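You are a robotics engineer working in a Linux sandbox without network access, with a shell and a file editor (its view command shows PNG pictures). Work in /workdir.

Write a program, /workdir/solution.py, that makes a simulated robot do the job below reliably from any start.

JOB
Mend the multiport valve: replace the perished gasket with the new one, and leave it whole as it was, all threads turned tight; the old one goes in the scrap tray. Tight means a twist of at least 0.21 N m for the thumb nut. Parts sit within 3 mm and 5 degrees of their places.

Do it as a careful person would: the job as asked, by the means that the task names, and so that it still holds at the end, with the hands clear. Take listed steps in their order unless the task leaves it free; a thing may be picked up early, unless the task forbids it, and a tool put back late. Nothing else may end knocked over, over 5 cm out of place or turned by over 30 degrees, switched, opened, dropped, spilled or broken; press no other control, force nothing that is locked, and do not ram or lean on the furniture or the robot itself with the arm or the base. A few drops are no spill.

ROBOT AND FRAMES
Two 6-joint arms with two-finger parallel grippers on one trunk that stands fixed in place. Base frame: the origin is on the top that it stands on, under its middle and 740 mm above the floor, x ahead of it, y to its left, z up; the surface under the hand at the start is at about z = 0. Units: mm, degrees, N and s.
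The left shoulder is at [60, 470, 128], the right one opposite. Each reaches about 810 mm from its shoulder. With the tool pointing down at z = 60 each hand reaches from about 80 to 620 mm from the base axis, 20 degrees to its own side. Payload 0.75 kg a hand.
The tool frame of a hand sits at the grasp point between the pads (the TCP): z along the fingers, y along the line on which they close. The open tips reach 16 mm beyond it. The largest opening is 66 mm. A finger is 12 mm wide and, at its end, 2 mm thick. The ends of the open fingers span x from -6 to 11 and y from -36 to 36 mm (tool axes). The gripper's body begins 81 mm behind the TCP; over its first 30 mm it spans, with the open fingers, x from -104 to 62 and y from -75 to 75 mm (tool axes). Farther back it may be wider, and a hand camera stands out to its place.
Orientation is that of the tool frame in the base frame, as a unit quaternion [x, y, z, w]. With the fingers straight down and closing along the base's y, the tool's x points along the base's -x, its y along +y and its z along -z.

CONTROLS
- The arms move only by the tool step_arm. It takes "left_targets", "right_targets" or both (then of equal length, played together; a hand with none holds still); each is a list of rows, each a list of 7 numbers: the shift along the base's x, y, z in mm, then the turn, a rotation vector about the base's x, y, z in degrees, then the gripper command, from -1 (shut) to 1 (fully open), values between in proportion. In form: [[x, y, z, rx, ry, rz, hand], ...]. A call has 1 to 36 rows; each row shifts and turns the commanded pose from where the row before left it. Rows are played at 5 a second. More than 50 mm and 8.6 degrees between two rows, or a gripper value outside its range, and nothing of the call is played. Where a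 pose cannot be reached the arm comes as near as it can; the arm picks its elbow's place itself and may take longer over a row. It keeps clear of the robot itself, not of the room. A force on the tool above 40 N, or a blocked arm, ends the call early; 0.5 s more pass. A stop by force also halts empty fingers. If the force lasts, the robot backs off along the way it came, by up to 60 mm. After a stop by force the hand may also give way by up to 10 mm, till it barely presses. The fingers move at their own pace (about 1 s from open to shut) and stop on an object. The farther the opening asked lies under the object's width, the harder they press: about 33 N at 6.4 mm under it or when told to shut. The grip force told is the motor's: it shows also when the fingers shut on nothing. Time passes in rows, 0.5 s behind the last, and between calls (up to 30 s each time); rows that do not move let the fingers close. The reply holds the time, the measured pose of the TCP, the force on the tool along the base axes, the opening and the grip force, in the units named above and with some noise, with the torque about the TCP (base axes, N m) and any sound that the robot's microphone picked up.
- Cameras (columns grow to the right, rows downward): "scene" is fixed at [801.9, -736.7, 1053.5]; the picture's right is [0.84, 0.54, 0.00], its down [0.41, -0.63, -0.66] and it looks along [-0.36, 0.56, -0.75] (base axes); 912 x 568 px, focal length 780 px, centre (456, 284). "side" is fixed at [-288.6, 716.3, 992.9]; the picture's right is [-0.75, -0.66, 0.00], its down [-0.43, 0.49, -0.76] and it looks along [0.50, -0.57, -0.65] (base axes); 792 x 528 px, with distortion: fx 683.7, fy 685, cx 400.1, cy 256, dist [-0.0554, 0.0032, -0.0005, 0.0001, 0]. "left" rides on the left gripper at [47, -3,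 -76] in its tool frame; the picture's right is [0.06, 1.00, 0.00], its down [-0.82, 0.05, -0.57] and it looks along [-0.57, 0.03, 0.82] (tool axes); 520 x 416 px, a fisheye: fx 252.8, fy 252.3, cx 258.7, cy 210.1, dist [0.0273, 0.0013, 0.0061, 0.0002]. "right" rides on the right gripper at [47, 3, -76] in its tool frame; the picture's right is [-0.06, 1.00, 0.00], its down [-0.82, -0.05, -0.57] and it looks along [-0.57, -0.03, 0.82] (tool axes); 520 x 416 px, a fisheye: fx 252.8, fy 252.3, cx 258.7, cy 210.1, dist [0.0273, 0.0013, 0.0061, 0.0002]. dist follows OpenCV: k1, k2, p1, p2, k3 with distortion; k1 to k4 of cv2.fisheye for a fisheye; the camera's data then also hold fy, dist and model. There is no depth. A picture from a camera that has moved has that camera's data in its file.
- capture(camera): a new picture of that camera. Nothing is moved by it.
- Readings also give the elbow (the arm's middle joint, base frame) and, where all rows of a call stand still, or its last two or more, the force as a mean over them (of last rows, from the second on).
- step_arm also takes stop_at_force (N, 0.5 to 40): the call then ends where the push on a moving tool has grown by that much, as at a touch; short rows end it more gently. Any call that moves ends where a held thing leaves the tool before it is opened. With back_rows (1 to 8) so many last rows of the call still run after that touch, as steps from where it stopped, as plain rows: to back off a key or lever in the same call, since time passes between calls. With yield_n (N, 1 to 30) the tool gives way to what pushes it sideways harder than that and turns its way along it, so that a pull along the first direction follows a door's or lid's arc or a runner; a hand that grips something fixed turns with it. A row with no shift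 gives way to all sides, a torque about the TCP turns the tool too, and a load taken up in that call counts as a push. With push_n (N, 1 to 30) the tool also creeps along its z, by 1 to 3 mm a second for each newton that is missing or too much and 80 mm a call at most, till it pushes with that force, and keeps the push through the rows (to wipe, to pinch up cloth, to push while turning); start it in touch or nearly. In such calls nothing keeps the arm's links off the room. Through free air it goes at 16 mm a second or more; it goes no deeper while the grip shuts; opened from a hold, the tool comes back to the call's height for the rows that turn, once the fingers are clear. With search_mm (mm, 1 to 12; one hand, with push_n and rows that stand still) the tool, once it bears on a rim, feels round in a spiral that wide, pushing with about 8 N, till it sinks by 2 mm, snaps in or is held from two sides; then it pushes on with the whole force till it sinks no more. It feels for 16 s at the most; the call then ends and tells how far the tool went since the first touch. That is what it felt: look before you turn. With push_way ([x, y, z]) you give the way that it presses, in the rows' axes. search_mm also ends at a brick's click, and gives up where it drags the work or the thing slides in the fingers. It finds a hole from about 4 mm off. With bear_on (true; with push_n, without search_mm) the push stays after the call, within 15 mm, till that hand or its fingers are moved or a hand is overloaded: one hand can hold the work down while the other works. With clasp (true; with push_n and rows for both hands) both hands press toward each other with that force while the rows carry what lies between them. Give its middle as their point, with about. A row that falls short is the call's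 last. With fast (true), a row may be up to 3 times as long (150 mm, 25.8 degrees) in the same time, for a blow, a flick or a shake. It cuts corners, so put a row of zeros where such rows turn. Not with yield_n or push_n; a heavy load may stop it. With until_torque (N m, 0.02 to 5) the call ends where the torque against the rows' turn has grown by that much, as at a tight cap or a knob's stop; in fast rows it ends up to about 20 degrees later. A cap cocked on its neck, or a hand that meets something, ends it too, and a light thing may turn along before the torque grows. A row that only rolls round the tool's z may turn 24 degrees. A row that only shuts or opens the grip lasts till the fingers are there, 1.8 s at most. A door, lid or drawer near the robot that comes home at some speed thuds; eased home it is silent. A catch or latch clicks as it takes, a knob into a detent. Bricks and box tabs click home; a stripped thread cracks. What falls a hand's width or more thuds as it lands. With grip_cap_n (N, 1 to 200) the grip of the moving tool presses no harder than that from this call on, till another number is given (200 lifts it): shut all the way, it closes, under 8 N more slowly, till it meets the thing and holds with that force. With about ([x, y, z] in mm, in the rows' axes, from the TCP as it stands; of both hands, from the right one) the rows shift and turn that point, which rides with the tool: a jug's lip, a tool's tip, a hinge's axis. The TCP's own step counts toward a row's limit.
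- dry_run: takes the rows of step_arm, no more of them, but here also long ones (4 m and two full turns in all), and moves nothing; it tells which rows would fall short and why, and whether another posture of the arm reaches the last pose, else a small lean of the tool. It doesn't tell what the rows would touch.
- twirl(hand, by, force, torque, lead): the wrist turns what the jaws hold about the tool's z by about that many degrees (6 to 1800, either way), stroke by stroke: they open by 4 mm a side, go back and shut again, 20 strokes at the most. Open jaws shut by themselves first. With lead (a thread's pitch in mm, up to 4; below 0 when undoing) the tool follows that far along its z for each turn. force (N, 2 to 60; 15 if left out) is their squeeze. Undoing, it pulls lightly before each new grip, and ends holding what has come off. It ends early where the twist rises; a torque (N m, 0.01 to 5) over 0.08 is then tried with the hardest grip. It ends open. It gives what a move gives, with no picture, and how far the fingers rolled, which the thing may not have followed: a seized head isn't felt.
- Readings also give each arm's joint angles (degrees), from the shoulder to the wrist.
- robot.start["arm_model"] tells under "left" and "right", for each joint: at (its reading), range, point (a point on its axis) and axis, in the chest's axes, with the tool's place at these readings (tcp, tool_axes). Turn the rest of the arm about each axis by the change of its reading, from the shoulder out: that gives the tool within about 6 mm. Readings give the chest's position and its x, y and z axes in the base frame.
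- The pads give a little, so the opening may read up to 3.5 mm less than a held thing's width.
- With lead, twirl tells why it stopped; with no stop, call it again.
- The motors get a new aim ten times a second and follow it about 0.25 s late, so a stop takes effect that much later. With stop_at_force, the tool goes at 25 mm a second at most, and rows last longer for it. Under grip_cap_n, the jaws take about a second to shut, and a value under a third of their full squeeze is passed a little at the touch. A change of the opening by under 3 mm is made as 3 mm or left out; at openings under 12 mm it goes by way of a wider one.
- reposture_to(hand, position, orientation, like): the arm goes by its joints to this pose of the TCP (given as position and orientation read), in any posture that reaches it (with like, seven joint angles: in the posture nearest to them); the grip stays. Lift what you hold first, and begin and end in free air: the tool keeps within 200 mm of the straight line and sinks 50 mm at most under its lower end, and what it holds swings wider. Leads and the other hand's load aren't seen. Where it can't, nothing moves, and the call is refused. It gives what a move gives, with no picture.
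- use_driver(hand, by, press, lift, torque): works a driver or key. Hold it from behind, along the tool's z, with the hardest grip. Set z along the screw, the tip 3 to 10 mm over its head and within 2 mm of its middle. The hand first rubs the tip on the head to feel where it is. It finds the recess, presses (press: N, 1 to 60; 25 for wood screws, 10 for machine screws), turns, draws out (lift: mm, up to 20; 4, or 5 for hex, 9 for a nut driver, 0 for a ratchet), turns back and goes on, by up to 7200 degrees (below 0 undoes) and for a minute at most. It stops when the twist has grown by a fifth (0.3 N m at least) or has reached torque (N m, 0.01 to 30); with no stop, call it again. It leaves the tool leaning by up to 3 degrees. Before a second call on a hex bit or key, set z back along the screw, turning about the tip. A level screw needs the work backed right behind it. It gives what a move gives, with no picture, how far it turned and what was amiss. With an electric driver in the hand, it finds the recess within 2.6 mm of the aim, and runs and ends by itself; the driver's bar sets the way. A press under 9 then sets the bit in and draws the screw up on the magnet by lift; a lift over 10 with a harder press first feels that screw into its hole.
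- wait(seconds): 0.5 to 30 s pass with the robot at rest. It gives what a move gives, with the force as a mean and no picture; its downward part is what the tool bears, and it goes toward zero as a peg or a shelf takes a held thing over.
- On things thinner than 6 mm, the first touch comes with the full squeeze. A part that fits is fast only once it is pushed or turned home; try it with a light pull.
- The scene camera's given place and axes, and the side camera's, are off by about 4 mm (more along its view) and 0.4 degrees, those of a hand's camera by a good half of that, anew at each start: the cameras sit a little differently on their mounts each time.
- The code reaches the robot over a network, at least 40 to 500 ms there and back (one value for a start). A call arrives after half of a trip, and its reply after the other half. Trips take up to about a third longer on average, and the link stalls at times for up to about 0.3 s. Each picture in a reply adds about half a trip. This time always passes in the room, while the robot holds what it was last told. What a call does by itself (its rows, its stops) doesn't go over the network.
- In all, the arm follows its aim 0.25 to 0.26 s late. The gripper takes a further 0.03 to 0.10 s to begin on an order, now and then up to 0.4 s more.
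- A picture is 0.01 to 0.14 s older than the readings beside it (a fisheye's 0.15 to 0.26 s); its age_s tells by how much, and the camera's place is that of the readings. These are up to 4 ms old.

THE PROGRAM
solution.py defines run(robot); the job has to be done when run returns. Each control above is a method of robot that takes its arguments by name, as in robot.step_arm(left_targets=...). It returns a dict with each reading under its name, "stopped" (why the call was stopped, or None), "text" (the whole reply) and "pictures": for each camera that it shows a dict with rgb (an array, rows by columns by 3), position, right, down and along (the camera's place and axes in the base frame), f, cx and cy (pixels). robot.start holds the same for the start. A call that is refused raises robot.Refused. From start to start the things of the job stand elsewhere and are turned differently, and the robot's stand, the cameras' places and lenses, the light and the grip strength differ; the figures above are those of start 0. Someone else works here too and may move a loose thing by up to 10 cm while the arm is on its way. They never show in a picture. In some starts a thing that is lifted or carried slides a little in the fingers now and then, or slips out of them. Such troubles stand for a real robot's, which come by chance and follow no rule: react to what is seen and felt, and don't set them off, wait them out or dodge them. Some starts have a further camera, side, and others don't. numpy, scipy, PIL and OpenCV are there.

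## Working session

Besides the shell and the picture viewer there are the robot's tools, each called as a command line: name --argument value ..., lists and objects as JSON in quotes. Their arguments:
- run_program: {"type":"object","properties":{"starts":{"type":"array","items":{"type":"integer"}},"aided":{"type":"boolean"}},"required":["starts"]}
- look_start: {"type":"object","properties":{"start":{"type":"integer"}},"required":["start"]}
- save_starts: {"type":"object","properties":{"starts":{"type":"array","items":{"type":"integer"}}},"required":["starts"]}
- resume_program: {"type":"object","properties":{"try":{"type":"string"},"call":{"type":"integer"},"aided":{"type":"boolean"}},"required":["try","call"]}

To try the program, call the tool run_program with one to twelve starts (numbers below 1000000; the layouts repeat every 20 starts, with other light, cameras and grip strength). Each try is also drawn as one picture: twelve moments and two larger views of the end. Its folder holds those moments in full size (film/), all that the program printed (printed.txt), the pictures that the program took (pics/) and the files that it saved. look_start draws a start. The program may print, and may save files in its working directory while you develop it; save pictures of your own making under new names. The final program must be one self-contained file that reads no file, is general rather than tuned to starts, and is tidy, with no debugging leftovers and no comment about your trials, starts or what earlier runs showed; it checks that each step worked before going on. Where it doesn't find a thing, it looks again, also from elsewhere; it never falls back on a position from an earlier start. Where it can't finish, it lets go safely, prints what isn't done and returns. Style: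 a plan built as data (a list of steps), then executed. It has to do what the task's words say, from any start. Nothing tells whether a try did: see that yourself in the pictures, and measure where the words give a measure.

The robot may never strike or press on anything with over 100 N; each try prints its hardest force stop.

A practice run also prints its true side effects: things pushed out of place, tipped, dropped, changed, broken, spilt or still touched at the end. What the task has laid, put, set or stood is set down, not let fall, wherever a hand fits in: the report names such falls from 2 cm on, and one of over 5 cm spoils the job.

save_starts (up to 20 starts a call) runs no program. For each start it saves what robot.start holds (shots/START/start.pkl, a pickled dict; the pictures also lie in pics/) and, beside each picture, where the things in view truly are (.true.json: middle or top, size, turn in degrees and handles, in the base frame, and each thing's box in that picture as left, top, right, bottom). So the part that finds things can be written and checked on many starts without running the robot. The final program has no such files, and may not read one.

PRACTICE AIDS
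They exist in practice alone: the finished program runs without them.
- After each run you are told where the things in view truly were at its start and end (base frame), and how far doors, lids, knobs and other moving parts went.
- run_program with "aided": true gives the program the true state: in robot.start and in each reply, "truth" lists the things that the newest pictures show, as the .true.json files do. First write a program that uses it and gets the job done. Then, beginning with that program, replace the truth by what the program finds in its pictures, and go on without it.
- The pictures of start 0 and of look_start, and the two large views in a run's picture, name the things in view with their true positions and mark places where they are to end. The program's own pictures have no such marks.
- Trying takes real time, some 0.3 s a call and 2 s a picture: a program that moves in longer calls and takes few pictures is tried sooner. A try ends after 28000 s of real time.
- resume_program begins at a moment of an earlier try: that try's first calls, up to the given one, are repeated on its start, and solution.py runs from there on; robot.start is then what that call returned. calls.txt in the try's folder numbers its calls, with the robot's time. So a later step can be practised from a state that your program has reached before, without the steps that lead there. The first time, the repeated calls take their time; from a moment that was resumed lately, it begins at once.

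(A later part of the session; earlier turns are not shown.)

```bash
cd /workdir; cat dev/parts.py dev/room.py
```

```text
from hand import *


# ---------------------------------------------------------------- the things of the job
# Each model has its origin on its axis, at its underside; the arrows and the lever point along -x.

STUDS = [polar(84, angle) for angle in (0, 115, -115)]
SPOKES = [flat(0, 0, 0, 72 * k) for k in range(5)]
EARS = [flat(0, 0, 0, angle) for angle in (0, 115, -115)]
PORTS = [flat(0, 0, 34, angle) @ pose(R=turn("y", 90)) for angle in (0, 90, -90)]


def arrow(tip, base, half_width, z):
    return prism("red", [(-tip, 0), (-base, -half_width), (-base, half_width)], z, z + 0.1)


def wheel(paint):
    return ([tube(paint, 52.0, 0, 8, bore=46.4)] + [block(paint, (12, 47), (-2.6, 2.6), (0, 8), f) for f in SPOKES]
            + [tube(paint, 12.9, 0, 8, bore=7.0)])


BODY = ([block("plate", (-84.7, 84.7), (-84.7, 84.7), (0, 4.2)), tube("beige", 59, 4.2, 67.5, bore=45.2)]
        + [tube("beige", 21.5, 50, 98.7, bore=17, frame=f) for f in PORTS]
        + [tube("black", 25.2, 85.7, 97.8, bore=21, frame=f) for f in PORTS]
        + [tube("beige", 11.0, 65.7, 75, (84, 0), frame=f) for f in EARS]
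        + [block("beige", (55, 84), (-10.9, 10.9), (65.7, 75), f) for f in EARS]
        + [tube("steel", 2.3, 75, 93, (84, 0), frame=f) for f in EARS]
        + [tube("beige", 63.8, 67.5, 75, bore=52.8)])
CHAMBERS = ([tube("pit", 45.1, 20, 68, bore=44.9, edges=False), tube("pit", 45, 20, 30, edges=False),
             tube("beige", 52.8, 68, 69, bore=45), arrow(62.5, 54.6, 4.8, 75)]
            + [block("beige", (10, 46), (-3.5, 3.5), (68.7, 69), f) for f in SPOKES]
            + [block("pit", (10, 45), (-3.5, 3.5), (30, 68.7), f, edges=False) for f in SPOKES]
            + [tube("pit", 13.1, 30, 68.7, edges=False), tube("beige", 13.1, 68.7, 69), tube("steel", 5.5, 69, 81.4)])
COVER = ([tube("black", 10.9, 0, 5.6, (84, 0), 4.0, f) for f in EARS]
         + [block("black", (55, 78.5), (-8.8, 8.8), (0, 5.6), f) for f in EARS]
         + [tube("black", 62.9, 0, 5.6, bore=54), tube("black", 57.4, 5.6, 32, bore=9.6),
            tube("black", 19.5, 32, 49.6, bore=9.6)])
LABELS = [block("white", (near, far), (-half, half), (32, 32.1), flat(0, 0, 0, angle))
          for angle, near, far, half in ((0, 36, 46, 18), (90, 36, 45, 18), (180, 37, 47, 21), (270, 35, 44, 27))]
ROTOR = [tube("white", 50.2, 0, 7.8), arrow(45, 21.5, 10.9, 7.8), arrow(5.6, -3.9, 4.2, 66), tube("white", 8.9, 7.8, 66)]
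NUT = [tube("brass", 9.0, 0, 3.3), tube("brass", 5.9, 3.3, 31.3), tube("blue", 14.3, 31.3, 46)]
LEVER = [block("red", (-65.1, 0), (-7.7, 7.7), (7, 17.5)), tube("red", 14.95, 0.8, 18.7)]
CARD = [tube("card", 62, 0, 3, edges=False)]
TRAY = ([block("red", (far - 2.5, far), (-half, half), (4, 32), flat(0, 0, 0, 45 * k))
         for k, (far, half) in enumerate([(78.5, 71.5), (106.0, 5.0)] * 4)]
        + [block("red", (-75, 75), (-75, 75), (-6, 4), edges=False)])
LEAFLET = [block("paper", (-96, 96), (-210, 210), (0, 2)),
           block("paper", (0, 3), (-210, 210), (0, 304), pose((-96, 0, 2), turn("y", 30)))]
ROBOT = ([tube("black", 55, 0, 90, edges=False), tube("black", 30, 90, 700, edges=False)]
         + [tube("black", 105, 0, 100, (60, y), edges=False) for y in (470, -470)])


@dataclass(eq=False)
class Kind:
    """A kind of thing: how it looks, how the hand takes it and how it goes into its seat."""
    solids: list
    paints: tuple = ()        # the colours by which it is found
    period: float = 360.0     # the turn after which it looks the same; 0 if it is round
    sketch: list = None       # a plainer model to find it by
    rests: tuple = (np.eye(4),)  # the ways in which it can lie on the table
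    stages: tuple = ()        # the ways in which it is put down to be taken anew, if they are not its rests
    packing: list = None      # what it comes on, 12 mm over the table
    grips: list = ()          # where the middle of the pads goes, with the heading of the hand
    pad: float = 0.0          # how far ahead of the TCP that middle is
    width: float = 0.0        # the fingers' gap when they hold it
    opening: float = 0.0      # the fingers' gap round it
    mouths: tuple = ()        # the heights over its seat at which it enters something
    lift: float = 40.0        # how far it is lifted to come clear of its seat
    hang: float = 0.0         # how much higher it is carried, if it is gripped off its middle and may swing down

    def __post_init__(self):
        self.shell = outline([(*solid[:4], True) for solid in self.solids], np.array([0, 0, 2e4]), 9.0)[0]
        self.size = float(np.linalg.norm(self.shell, axis=1).max())

    def rests_at(self, T):
        """Whether a thing that has the pose T lies as it would on a level top."""
        return any(norm(T[2, :3] - rest[2, :3]) < 0.03 for rest in self.rests)

    def middle(self, T):
        """The base's axes at the middle of a thing that has the pose T, in the thing's frame."""
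        return pose((0, 0, self.shell[:, 2].mean()), T[:3, :3].T)


def all_round(height):
    return [flat(0, 0, height, heading) for heading in range(0, 360, 15)]


def gasket(paint, packing=None):
    return Kind(wheel(paint), (paint,), 72.0, packing=packing, pad=13.5, width=4.2, opening=18.0,
                grips=[f @ flat(25, 0, 6, heading) for f in SPOKES for heading in (0, 180)], mouths=(14, 6), hang=58.0)


SEATS = {"lever": flat(0, 0, 129), "cover": flat(0, 0, 75), "rotor": flat(0, 0, 77),
         "old gasket": flat(0, 0, 69), "new gasket": flat(0, 0, 69),
         **{f"nut {k + 1}": flat(*stud[:2], 81) for k, stud in enumerate(STUDS)}}
THREAD = 6.0  # the height, and the number of turns, between a nut that rests on its stud and a tight one
NUTS = [name for name in SEATS if name.startswith("nut")]
UPRIGHT, LYING, ROLLING, TIPPING, UPENDED = (pose((0, 0, z), turn("y", tilt)) for z, tilt in
                                             ((0, 0), (9.2, 81.5), (14.3, 90), (32.4, 115), (46, 180)))
KINDS = {
    "lever": Kind(LEVER, ("red",), rests=(pose((0, 0, -0.3), turn("y", -3.5)),), pad=7.5, width=28.9, opening=46.0,
                  grips=[flat(0, 0, 12.5, a + b) for a in (0, 180) for b in (0, 20, -20)], mouths=(14,), hang=48.0),
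    "cover": Kind(COVER, ("black",), sketch=COVER + LABELS, grips=all_round(42), pad=9, width=39.4, opening=56.0,
                  mouths=(42, 18), lift=85.0),
    "rotor": Kind(ROTOR, ("white", "red"), grips=all_round(58), pad=8, width=17.0, opening=36.0, mouths=(6,)),
    "old gasket": gasket("worn"),
    "new gasket": gasket("black", CARD),
    **dict.fromkeys(NUTS, Kind(NUT, ("blue", "brass"), 0.0, grips=all_round(39), pad=6.5, width=27.3, opening=42.0,
                               mouths=(6,), rests=(UPRIGHT, LYING, ROLLING, UPENDED),
                               stages=(UPRIGHT, LYING, TIPPING, UPENDED))),
    "card": Kind(CARD),
    "tray": Kind(TRAY, ("red",), 90.0, [block("red", (-80, 80), (-80, 80), (0, 18))]),
    "leaflet": Kind(LEAFLET),
    "robot": Kind(ROBOT),
    "body": Kind(BODY + CHAMBERS),
}
VALVE = Kind(BODY + [s for name in ["cover", *NUTS, "lever"] for s in placed(KINDS[name].solids, SEATS[name])],
             ("blue", "red", "black"))
from arm import *


# ---------------------------------------------------------------- planning

FINGER_CUTS = [(16, -1, 10.5, 2.5), (11, -3, 11, 4.5), (6, -5, 11.5, 6.5), (-6, -9, 13.5, 12), (-20, -14, 16, 18),
               (-35, -20, 19, 25), (-50, -25, 20, 32), (-66, -25, 22, 38)]  # z, x from and to, thickness
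FINGER = np.array([(x, y, z) for z, x0, x1, thick in FINGER_CUTS for x in np.linspace(x0, x1, 3) for y in (0, thick)])
HOUSING = np.vstack([np.reshape(np.meshgrid(*(np.linspace(lo, hi, (hi - lo) // 26 + 2) for lo, hi in box)), (3, -1)).T
                     for box in [((-30, 25), (-75, 75), (-111, -81)), ((-104, -30), (-25, 25), (-140, -90)),
                                 ((30, 62), (-12, 12), (-105, -70)), ((-30, 30), (-30, 30), (-230, -130))]])
LEANS = [(0, 8, -8), (15, -15), (22, -22), (30, -30), (38, -38), (46, -46)]
RISES = (0, 35, 75, 130, 200)
FAR = 60.0


def hand_at(gap):
    """Points on the hand, in the tool frame."""
    finger = FINGER + [0, gap / 2, 0]
    return np.vstack([finger, finger * [1, -1, 1], HOUSING])


MARGINS = np.interp(-hand_at(0)[:, 2], [-16, 10, 80], [0.5, 3, 10])


def grasps(kind, T, lean):
    """The tool's poses, leant this far from the vertical, on a thing that has the pose T; in the thing's frame."""
    hand, found = hand_at(kind.opening), []
    for grip in kind.grips:
        up = (T @ grip)[2, :3]
        slant = np.degrees(np.arctan2(up[0], up[2])) if up[2] < 0.9 else 0.0
        tool = T @ grip @ leaning(slant + lean, kind.pad, PAD_ASIDE)
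        rise = max(0.05 * abs(lean), 2.5 - apply(tool, hand)[:, 2].min())
        grasp = inv(T) @ raised(tool, rise)
        if (up[2] > 0.9 or abs(up[1]) < 0.2) and rise < 9 and (distance(kind.solids, apply(grasp, hand)) > MARGINS).all():
            found.append(grasp)
    return found


@dataclass(eq=False)
class Part:
    """A thing in the room. Its state is fixed, seated, loose, astray, held or lost."""
    name: str
    T: np.ndarray
    state: str
    turns: float = 0.0  # how far a nut is from tight

    def __post_init__(self):
        self.kind = KINDS[self.name]


class Room:
    """Where everything is, and the grasps and ways that keep clear of it."""

    def __init__(self, arms):
        self.arms, self.floor = arms, Floor()
        self.parts = {name: Part(name, flat(300, 300 if name == "new gasket" else -300), "lost") for name in KINDS}
        self.parts["robot"] = Part("robot", np.eye(4), "fixed")

    def standing(self, *but):
        return [part for part in self.parts.values() if part.state not in ("held", "lost") and part not in but]

    def space(self, points, but=None, far=FAR):
        """How far each point is from the standing things, far at the most."""
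        space = np.full(len(points), far)
        for part in self.standing(but):
            local = apply(inv(part.T), points)
            near = np.linalg.norm(local, axis=1) < part.kind.size + far
            if near.any():
                space[near] = np.minimum(space[near], distance(part.kind.solids, local[near]))
        return space

    def clearance(self, T, gap, but=None, arm=None):
        """How much room the hand has to spare at a pose; with the arm's load, however it swings, if an arm is given."""
        points, margins = hand_at(gap), MARGINS
        if arm and arm.load:
            swings = (-90, -45, 0, 45, 90) if arm.load.kind.hang else (0,)
            load = np.vstack([apply(arm.swung(angle), arm.load.kind.shell[::3]) for angle in swings])
            points, margins = np.vstack([points, load]), np.r_[margins, np.zeros(len(load))]
        points = apply(T, points)
        return float((np.minimum(self.space(points, but), points[:, 2]) - margins).min())

    def reach(self, arm, part, T, slack=1.0):
        """Joint angles over the tool pose T, if the hand can get down to the part from there; else None."""
        low = arm.solve(T, None, slack) if T[2, 2] < -0.55 else None
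        high = None if low is None else arm.solve(raised(T, part.kind.lift), low, slack - 0.3)
        if high is None or min(self.clearance(raised(T, z), part.kind.opening, part) for z in (0, 20)) < 5 * (slack - 1):
            return None
        return high

    def deliver(self, arm, part, grasp, goals, slack=1.0):
        """Of groups of goals for a part, the best in the first group that this grasp reaches, and the joints over it."""
        for group in goals:
            options = [(goal, self.reach(arm, part, goal @ grasp, slack)) for goal in group]
            options = [option for option in options if option[1] is not None]
            if options:
                return min(options, key=lambda option: effort(option[1]))
        return None

    def choose(self, part, goals):
        """The arm and the least leaning grasp that take a part to one of the arm's goals, and the joints over it."""
        goals = {arm: goals(arm) for arm in self.arms}
        for leans in LEANS:
            options = [(arm, grasp, self.reach(arm, part, part.T @ grasp), abs(lean))
                       for lean in leans for grasp in grasps(part.kind, part.T, lean) for arm in self.arms]
            for arm, grasp, q, _ in sorted((o for o in options if o[2] is not None), key=lambda o: effort(o[2]) + 3 * o[3]):
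                if self.deliver(arm, part, grasp, goals[arm]):
                    return arm, grasp, q
        return None

    def rightable(self, arm, part, T):
        """Whether a part that is not upright can be taken at the pose T with a good lean toward its top."""
        return any(self.reach(arm, part, T @ grasp) is not None
                   for lean in (38, -38) for grasp in grasps(part.kind, T, lean) if -grasp[2, 2] > T[2, 2])

    def spots(self, part, rest, arm, count=10):
        """Groups of poses on free, bare table where the arm can lay a part down, the nearest to the valve first."""
        radius = np.hypot(*apply(rest, part.kind.shell)[:, :2].T).max()
        places = np.array([arm.shoulder * [1, 1, 0] + polar(reach, arm.outward * bearing)
                           for reach in range(240, 520, 20) for bearing in range(-72, 20, 3)])
        disc = np.array([polar(r, a) for r in np.linspace(0.3, 1, 4) * (radius + 15) for a in range(0, 360, 20)])
        spare = self.space(places + [0, 0, 8], part, radius + (60.0 if tilt_of(rest) < 15 else 130.0)) - radius
        cost = np.linalg.norm(places - self.parts["body"].T[:3, 3], axis=1) - 3 * spare
        cramped = self.space(places + [0, 0, 180], part, 140.0) < 135
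        cost[cramped | (spare < 30) | (np.abs(places[:, 1]) + radius > 580)] = np.inf
        cost[self.floor.at(self.floor.bare > 0.45, places[:, None] + disc).mean(1) < 0.9] = np.inf
        groups = []
        while len(groups) < count and np.isfinite(cost.min()):
            place = places[cost.argmin()]
            poses = [flat(*place, yaw) @ rest for yaw in range(0, 360, 45)]
            groups.append([T for T in poses if tilt_of(T) < 15 or self.rightable(arm, part, T)])
            cost[np.linalg.norm(places - place, axis=1) < 45] = np.inf
        return groups

    def draw(self, arm):
        """The tool's poses that draw a swung load over its far end, on a free spot, till it lies level."""
        part, swing = arm.load, arm.swing
        shell, level = part.kind.shell, arm.swung(-swing)
        tip = shell[np.linalg.norm(apply(inv(arm.pads) @ arm.hold, shell), axis=1).argmax()]
        for steepest in (60, 80, 100):
            for goal in sum(self.spots(part, part.kind.rests[0], arm), []):
                poses = []
                for share in np.linspace(1, 0, 20):
                    T = goal @ inv(level) @ arm.swung(share * np.clip(swing, -steepest, steepest) - swing)
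                    shift = [*(apply(goal, tip) - apply(T, tip))[:2], -apply(T, shell)[:, 2].min()]
                    poses.append(pose(shift) @ T @ inv(arm.swung((share - 1) * swing)))
                if all(self.reach(arm, part, raised(T, 3)) is not None for T in poses[::-6]):
                    return poses
        raise Trouble(f"there is no place to lay the {part.name} down")

    def vantage(self, arm, point, away, roll=0.0):
        """Joint angles at which the tool points at a place from that far away; or None."""
        for lean in (0, 15, -15, 30, -30, 45, -45):
            poses = [flat(*point, yaw) @ leaning(lean, away) for yaw in range(0, 360, 20)]
            options = [(arm.solve(T, None, 1.0), T) for T in poses]
            for q, T in sorted((o for o in options if o[0] is not None), key=lambda o: abs(o[0][5] - roll)):
                if self.clearance(T, OPEN, None, arm) > 20:
                    return q
        return None

    def sweep(self, nut, seat):
        """The arm, grasp and range of yaws of the strokes that turn a nut best."""
        options = []
        for lean in (0, 12, -12, 20, -20, 28, -28, 36, -36, 44, -44):
            grasp = nut.kind.grips[0] @ leaning(lean, nut.kind.pad)
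            for arm in self.arms:
                poses = [seat @ flat(0, 0, 0, yaw) @ grasp for yaw in range(0, 360, 10)]
                q, first = None, 0
                for k, T in enumerate(poses * 2):
                    q = arm.solve(raised(T, THREAD), q, 0.9)
                    if q is None or self.clearance(T, nut.kind.opening, nut) < 0:
                        q, first = None, k + 1
                    elif k - first >= 4:
                        options.append((10 * (k - first) + 0.1 * q[2], arm, grasp, (10 * first, 10 * k)))
            if any(option[0] > 110 for option in options):
                break
        return max(options, key=lambda option: option[0])[1:] if options else None

    def walk(self, arm, corners, wanted):
        """Joint angles, row by row, through the corners, slow where there is little room; None if there is too little.

        Near its two ends the way may be as narrow as they are.
        """
        path, corners = [arm.q], list(corners)
        ends = [(arm.true(q)[:3, 3], self.clearance(arm.true(q), arm.gap, None, arm)) for q in (arm.q, corners[-1])]
        while corners and len(path) < 200:
            here, J = arm.true(path[-1]), arm.chain(path[-1])[1]
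            room, aways = self.clearance(here, arm.gap, None, arm), [norm(here[:3, 3] - end) for end, _ in ends]
            if room < min(wanted, *(least - 3 + 0.1 * away for away, (_, least) in zip(aways, ends))):
                return None
            ahead, pace = corners[0] - path[-1], np.clip(min(room, 10 + 0.6 * min(aways)), 8, 42)
            rows = max(norm(J[:3] @ ahead) / pace, norm(J[3:] @ ahead) / 8)
            step = ahead / rows if rows > 1 else corners.pop(0) - path[-1]
            if np.abs(step).max() > 1e-6:
                path.append(path[-1] + step)
        return None if corners else path[1:] or path

    def route(self, arm, goal):
        """The lowest free way to the joint angles of the goal."""
        ups, downs = ({rise: arm.lifted(q, rise) for rise in RISES} for q in (arm.q, goal))
        for wanted in (18, 8):
            for up, down in sorted(((a, b) for a in RISES for b in RISES), key=sum):
                path = self.walk(arm, [ups[up], downs[down], goal], wanted)
                if path:
                    return path
        raise Trouble(f"no free way for the {arm.side} arm")


def effort(q):
    """How awkward a posture is: a straight elbow and a wound wrist count against it."""
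    return 0.5 * abs(q[5]) + 0.5 * abs(q[3]) - min(q[2], 80)
```

```bash
cd /workdir; cat dev/arm.py; cat dev/t47.py
```

```text
from find import *


# ---------------------------------------------------------------- arms

JOINTS = [0, 1, 3, 4, 5, 6]
PLAY = np.array([0.14, 0.74, 0.46, 0.14, 0.23, 0.19])  # degrees that friction lets each joint trail its command
SAG = np.array([0.0, 0.12, 0.08, 0.04, 0.0, 0.0])      # each joint's give, by its lever under the hand's weight
SLACK = np.array([1.5, 3.0, 6.0, 5.0, 5.0, 5.0])       # degrees that plans keep away from the joints' limits
SLEW = 76.5                                            # beyond this the first joint meets the trunk
CROOK = 8.0                                            # the wrist stays bent this far to one side
STRETCH = 26.0                                         # the elbow is too straight for fine work under this angle
DOWN = pose(R=np.diag([-1.0, 1.0, -1.0]))
OPEN = 66.0
PAD_ASIDE = 3.0  # how far along the tool's x the middle of the pads lies


class Trouble(Exception):
    """A step did not go as planned."""


def heading(T):
    """The yaw of a tool pose, told by the line on which the fingers close."""
    return float(np.degrees(np.arctan2(-T[0, 1], T[1, 1])))


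def gap_between(A, B):
    """The shift and turn, along the base's axes, that lead from A to B."""
    return twist(pose(B[:3, 3] - A[:3, 3], B[:3, :3] @ A[:3, :3].T))


def between(A, B, share):
    step = nudge(gap_between(A, B) * share)
    return pose(A[:3, 3] + step[:3, 3], step[:3, :3] @ A[:3, :3])


def leaning(lean, ahead, aside=0.0):
    """The tool's pose, leant about its closing line, when its point (aside, 0, ahead) is at the origin."""
    return pose(R=turn("y", lean)) @ DOWN @ pose((-aside, 0, -ahead))


class Arm:
    """One arm: its kinematics, the error of its readings as learnt from pictures, and its moves."""

    def __init__(self, robot, side):
        self.robot, self.side = robot, side
        model = robot.start["arm_model"][side]
        chest = pose(robot.start["chest position"])
        self.zero, self.limits = np.array(model["at"])[JOINTS], np.array(model["range"])[JOINTS] + [2.0, -2.0]
        self.limits[0, 1], self.limits[4, 0] = SLEW, CROOK
        self.axes = np.array(model["axis"], float)[JOINTS]
        self.axes /= np.linalg.norm(self.axes, axis=1)[:, None]
        self.points = apply(chest, np.array(model["point"])[JOINTS])
        self.tool = chest @ pose(model["tcp"], Rotation.from_matrix(np.array(model["tool_axes"]).T).as_matrix())
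        self.shoulder, self.outward = self.points[1], np.sign(self.points[1][1])
        self.wrist = apply(inv(self.tool), self.points[4])
        self.length = norm(self.points[2] - self.points[1]) + norm(self.points[4] - self.points[2])
        self.error = np.zeros(12)
        self.covariance = np.diag(np.array([1.0, 1.0, 1.0, 3.0, 3.0, 3.0, 14.0, 14.0, 4.0, 0.7, 0.7, 2.0]) ** 2)
        self.mount = mount_of(side)
        self.lag, self.opening, self.told = np.zeros(6), OPEN, OPEN
        self.load, self.grasp, self.hold, self.heard = None, None, None, ""
        self.read(robot.start)

    def read(self, reply):
        self.q = np.array(reply[self.side + "_joint angles"], float)[JOINTS]
        T, J = self.chain(self.q)
        miss = np.array(reply[self.side + "_position"]) - T[:3, 3]
        self.q += np.clip(J[:3].T @ np.linalg.solve(J[:3] @ J[:3].T + 30 * np.eye(3), miss), -0.05, 0.05)
        self.gap, self.borne = reply[self.side + "_finger_gap"], reply[self.side + "_force"][2]
        self.wrist_torque = float(np.array(reply[self.side + "_torque"]) @ T[:3, 2])
        self.heard += str(reply.get("heard", ""))
        self.reply = reply  # DEV

    # -- kinematics

    def chain(self, q):
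        """The tool's pose at these joint angles, as the robot reads it, and its Jacobian per degree."""
        T, axes, points = np.eye(4), np.zeros((6, 3)), np.zeros((6, 3))
        for j, (axis, point) in enumerate(zip(self.axes, self.points)):
            axes[j], points[j] = T[:3, :3] @ axis, T[:3, :3] @ point + T[:3, 3]
            R = cv2.Rodrigues(axis * np.radians(q[j] - self.zero[j]))[0]
            T = T @ pose(point - R @ point, R)
        T = T @ self.tool
        return T, np.vstack([np.radians(np.cross(axes, T[:3, 3] - points).T), axes.T])

    def stand(self, error):
        """The error of the arm's stand, as a pose."""
        return pose(self.points[0]) @ nudge(error[6:]) @ pose(-self.points[0])

    def true(self, q, error=None):
        error = self.error if error is None else error
        return self.stand(error) @ self.chain(q + error[:6])[0]

    @property
    def T(self):
        return self.true(self.q)

    def learn(self, T, covariance):
        """Take in that the tool is truly at T; the covariance is along the tool's axes."""
        here = self.T
        H = np.array([twist(inv(here) @ self.true(self.q, self.error + 0.01 * e)) for e in np.eye(12)]).T / 0.01
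        self.covariance += np.diag(np.array([0, 0, 0, 0.04, 0.04, 0.04, 0.2, 0.2, 0.2, 0, 0, 0]) ** 2)
        noise = 2 * covariance + np.diag(np.array([0.15, 0.15, 0.15, 0.05, 0.05, 0.05]) ** 2)
        gain = self.covariance @ H.T @ np.linalg.inv(H @ self.covariance @ H.T + noise)
        self.error += gain @ twist(inv(here) @ T)
        self.covariance = (np.eye(12) - gain @ H) @ self.covariance

    def solve(self, T, near=None, slack=0.0):
        """Joint angles that put the tool truly at T, going on from those given as near; or None."""
        goal = inv(self.stand(self.error)) @ T
        out, was = apply(goal, self.wrist) - self.shoulder, self.points[4] - self.shoulder
        bearing = np.degrees(np.arctan2(out[1], out[0]) - np.arctan2(was[1], was[0]))
        slew = self.zero[0] + bearing * self.axes[0, 2]
        if norm(out) > self.length or slew - self.error[0] > SLEW + 0.5:
            return None
        if near is None:
            q = np.array([slew, 10.0, 70.0, 0.0, 90.0, 0.0])
            now, J = self.chain(q)
            q[5] = wrap(heading(goal) - heading(now)) * np.sign(J[5, 5])
        else:
            q = near + self.error[:6]
        for _ in range(25):
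            now, J = self.chain(q)
            miss = gap_between(now, goal)
            if np.abs(miss).max() < 0.005:
                bent, q = q[2] > STRETCH + 16 * slack, q - self.error[:6]
                q[5] = wrap(q[5]) if near is None else q[5]
                inside = (q > self.limits[:, 0] + slack * SLACK) & (q < self.limits[:, 1] - slack * SLACK)
                return q if bent and inside.all() else None
            step = np.linalg.solve(J.T @ J + 1e-4 * np.eye(6), J.T @ miss)
            q = q + step / max(1.0, np.abs(step).max() / 25)
            q[2] = max(q[2], STRETCH - 10)
        return None

    def lifted(self, q, height):
        """Joint angles straight over those given; where that is out of reach, with the shoulder raised instead."""
        above = self.solve(raised(self.true(q), height), q, 0.5) if height else q
        reared = q + height / 8 * np.array([0, -1, 0, 0, np.cos(np.radians(q[3])), 0])
        return np.clip(reared, *self.limits.T) if above is None else above

    def trace(self, poses):
        """Joint angles through these poses, one after the other."""
        path = [self.q]
        for T in poses:
            path.append(self.solve(T, path[-1], -0.3))
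            if path[-1] is None:
                raise Trouble(f"the {self.side} hand cannot reach {np.round(T[:3, 3])}")
        return path[1:]

    def line(self, goal, pace):
        """Joint angles along the straight line to the goal, pace mm a row."""
        here, step = self.T, gap_between(self.T, goal)
        count = int(max(norm(step[:3]) / pace, norm(step[3:]) / np.clip(pace / 2, 1, 7.5))) + 1
        return self.trace([between(here, goal, (k + 1) / count) for k in range(count)])

    # -- the load: grasp is the tool's pose on it as it was taken, hold its pose in the tool frame now

    @property
    def pads(self):
        return pose((PAD_ASIDE, 0, self.load.kind.pad))

    @property
    def swing(self):
        """How far the load has turned about the line on which the fingers close."""
        return twist(self.hold @ self.grasp)[4]

    def swung(self, angle):
        """The hold, were the load to swing that much further."""
        return self.pads @ pose(R=turn("y", angle)) @ inv(self.pads) @ self.hold

    # -- moves

    def command(self, q):
        """The commanded pose under which the arm hangs at these joint angles."""
        return self.chain(q + SAG * self.chain(q)[1][2])[0]

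    def play(self, steps, **options):
        """Play rows; a change of the opening comes first, in a row of its own."""
        steps = [np.zeros(6)] * (self.opening != self.told) + list(steps)
        rows, self.told = [[*(float(x) for x in step), self.opening / 33 - 1] for step in steps], self.opening
        reply = self.robot.step_arm(**{self.side + "_targets": rows}, **options)
        self.read(reply)
        if reply["stopped"]:
            self.lag = np.zeros(6)
            if not options.keys() & {"until_torque", "search_mm", "stop_at_force"}:
                raise Trouble(reply["stopped"])
        return reply["stopped"]

    def follow(self, path, rest=0, touching=False, **options):
        """Lead the joints along a path, commanding each beyond its friction's play.

        What is left between command and arm counts as a press if the hand is touching, else as the arm's own error.
        """
        q, lag, steps, marks = self.q, self.lag, [], []
        aim = self.command(q + lag)
        first = np.clip(lag + 12 * (path[0] - q), -PLAY, PLAY)
        if np.abs(first - lag).max() > 0.3 and not touching:
            path = [q] + list(path)
        for goal in path:
            lag = np.clip(lag + 12 * (goal - q), -PLAY, PLAY) if goal is not q else lag + 0.85 * (first - lag)
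            q, before = goal, aim
            aim = self.command(q + lag)
            step = gap_between(before, aim)
            parts = int(max(norm(step[:3]) / 49, norm(step[3:]) / 8.5)) + 1
            steps += [step / parts] * parts
            marks += [q + lag] * parts
        steps += [np.zeros(6)] * rest
        marks += marks[-1:] * rest
        for k in range(0, len(steps), 35):
            before = self.q
            if self.play(steps[k:k + 35], **options):
                return True
            self.lag = marks[k:k + 35][-1] - self.q
            if not touching:
                self.lag = np.clip(self.lag, -PLAY, PLAY)
                self.lag += 0.5 * (np.abs(self.q - before) > 0.15) * (lag - self.lag)
        return False

    def move(self, goal, pace=8.0, rest=2, touching=False):
        self.follow(self.line(goal, pace), rest, touching)

    def rise(self, height):
        self.follow(list(np.linspace(self.q, self.lifted(self.q, height), int(height / 6) + 2)[1:]), rest=2)

    def settle(self, goal, aside, up, point=(0, 0, 0)):
        """Correct what friction has left over on the way to a pose, till a point of the tool is this near to it."""
        for _ in range(4):
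            d = gap_between(self.T @ pose(point), goal @ pose(point))
            if norm(d[:2]) < aside and abs(d[2]) < up and norm(d[3:]) < 0.5 + 0.5 * aside:
                break
            self.move(goal)

    def press(self, force, rows, **options):
        """Push down with a force. The call that ends it with a stop brings the command back to the arm."""
        if not self.play([np.zeros(6)] * rows, push_n=force, push_way=[0, 0, -1], **options):
            self.play([np.array([0, 0, -1.0, 0, 0, 0])] * 6, stop_at_force=0.5)

    def pull(self, force):
        """Pull up on what the fingers are shut on, by steps, till it resists with this force; tell whether it came away."""
        low = self.T
        for height in (6, 10, 14, 18, 22):
            self.move(raised(low, height), 3.0, 1, touching=True)
            say("pull", height, gap_between(low, self.T)[:3], self.borne)  # DEV
            if self.T[2, 3] - low[2, 3] > 3.5:
                return True
            if -self.borne > force:
                break
        self.relax()
        return False

    def relax(self):
        """Take the command back to where the arm is, so that it presses on nothing."""
        self.play([gap_between(self.command(self.q + self.lag), self.command(self.q))])
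        self.lag = np.zeros(6)

    def grip(self, opening, cap=200.0):
        self.opening = opening
        self.play([np.zeros(6)], grip_cap_n=cap)

    def view(self):
        """A new picture of the hand's camera, placed where the camera is thought to be."""
        view = View(self.robot.capture(camera=self.side)["pictures"][self.side])
        view.T = self.T @ self.mount
        hide_fingers(view, self.mount, self.gap)
        return view
# spot on the cases of t43; with the true place hidden as well
from t44 import *
def one(o,hide):
    m,p=mk(o); v=m.view; t0=time.time(); c=np.array(o['truth']['centre'],float)+o['off']
    if hide: v.hide(c+np.array([polar(p.kind.size,a,z) for a in range(0,360,20) for z in (-25,25)]))
    p.state='lost'; got=[]
    job.note_spot=lambda m,p,t: got.append(t)
    g=m.suspect(p,c+[30,-20,0]); ok=m.spot(p,g); t=got[0]
    key=f"{o['run'][1:].replace('_start',':')}:{o['c']} {o['name'][:5]} t{o['truth']['tilt']}"
    b=max(g,key=lambda x:x[1]) if g else None
    hint=f"h{b[1]:.2f}/{norm(apply(b[0],TRUE[p.name][1])-c):.0f}" if b else 'h-'
    if not ok: return 'none',f'{key} {hint}'
    e=err(o,p.T); good=e[0]<10 and abs(e[1])<(10 if p.name in NUTS else 4)
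    return 'good' if good else 'bad',f"{key} {t.seen}/{t.support:.2f} s{t.score:.2f} e{e[0]:.0f},{e[1]:.0f} z{p.T[2,3]:.0f} {p.state[0]}"
if __name__=='__main__':
    from multiprocessing import Pool
    cs=[o for o in pickle.load(open('/tmp/c43.pkl','rb')) if eval(sys.argv[1])]
    res=Pool(2).map(partial(one,hide=len(sys.argv)>2),cs,1)
    for k in ('good','bad','none'):
        r=[x[1] for x in res if x[0]==k]; print(k,len(r),' | '.join(r) if k!='none' or len(sys.argv)<3 else '')
```

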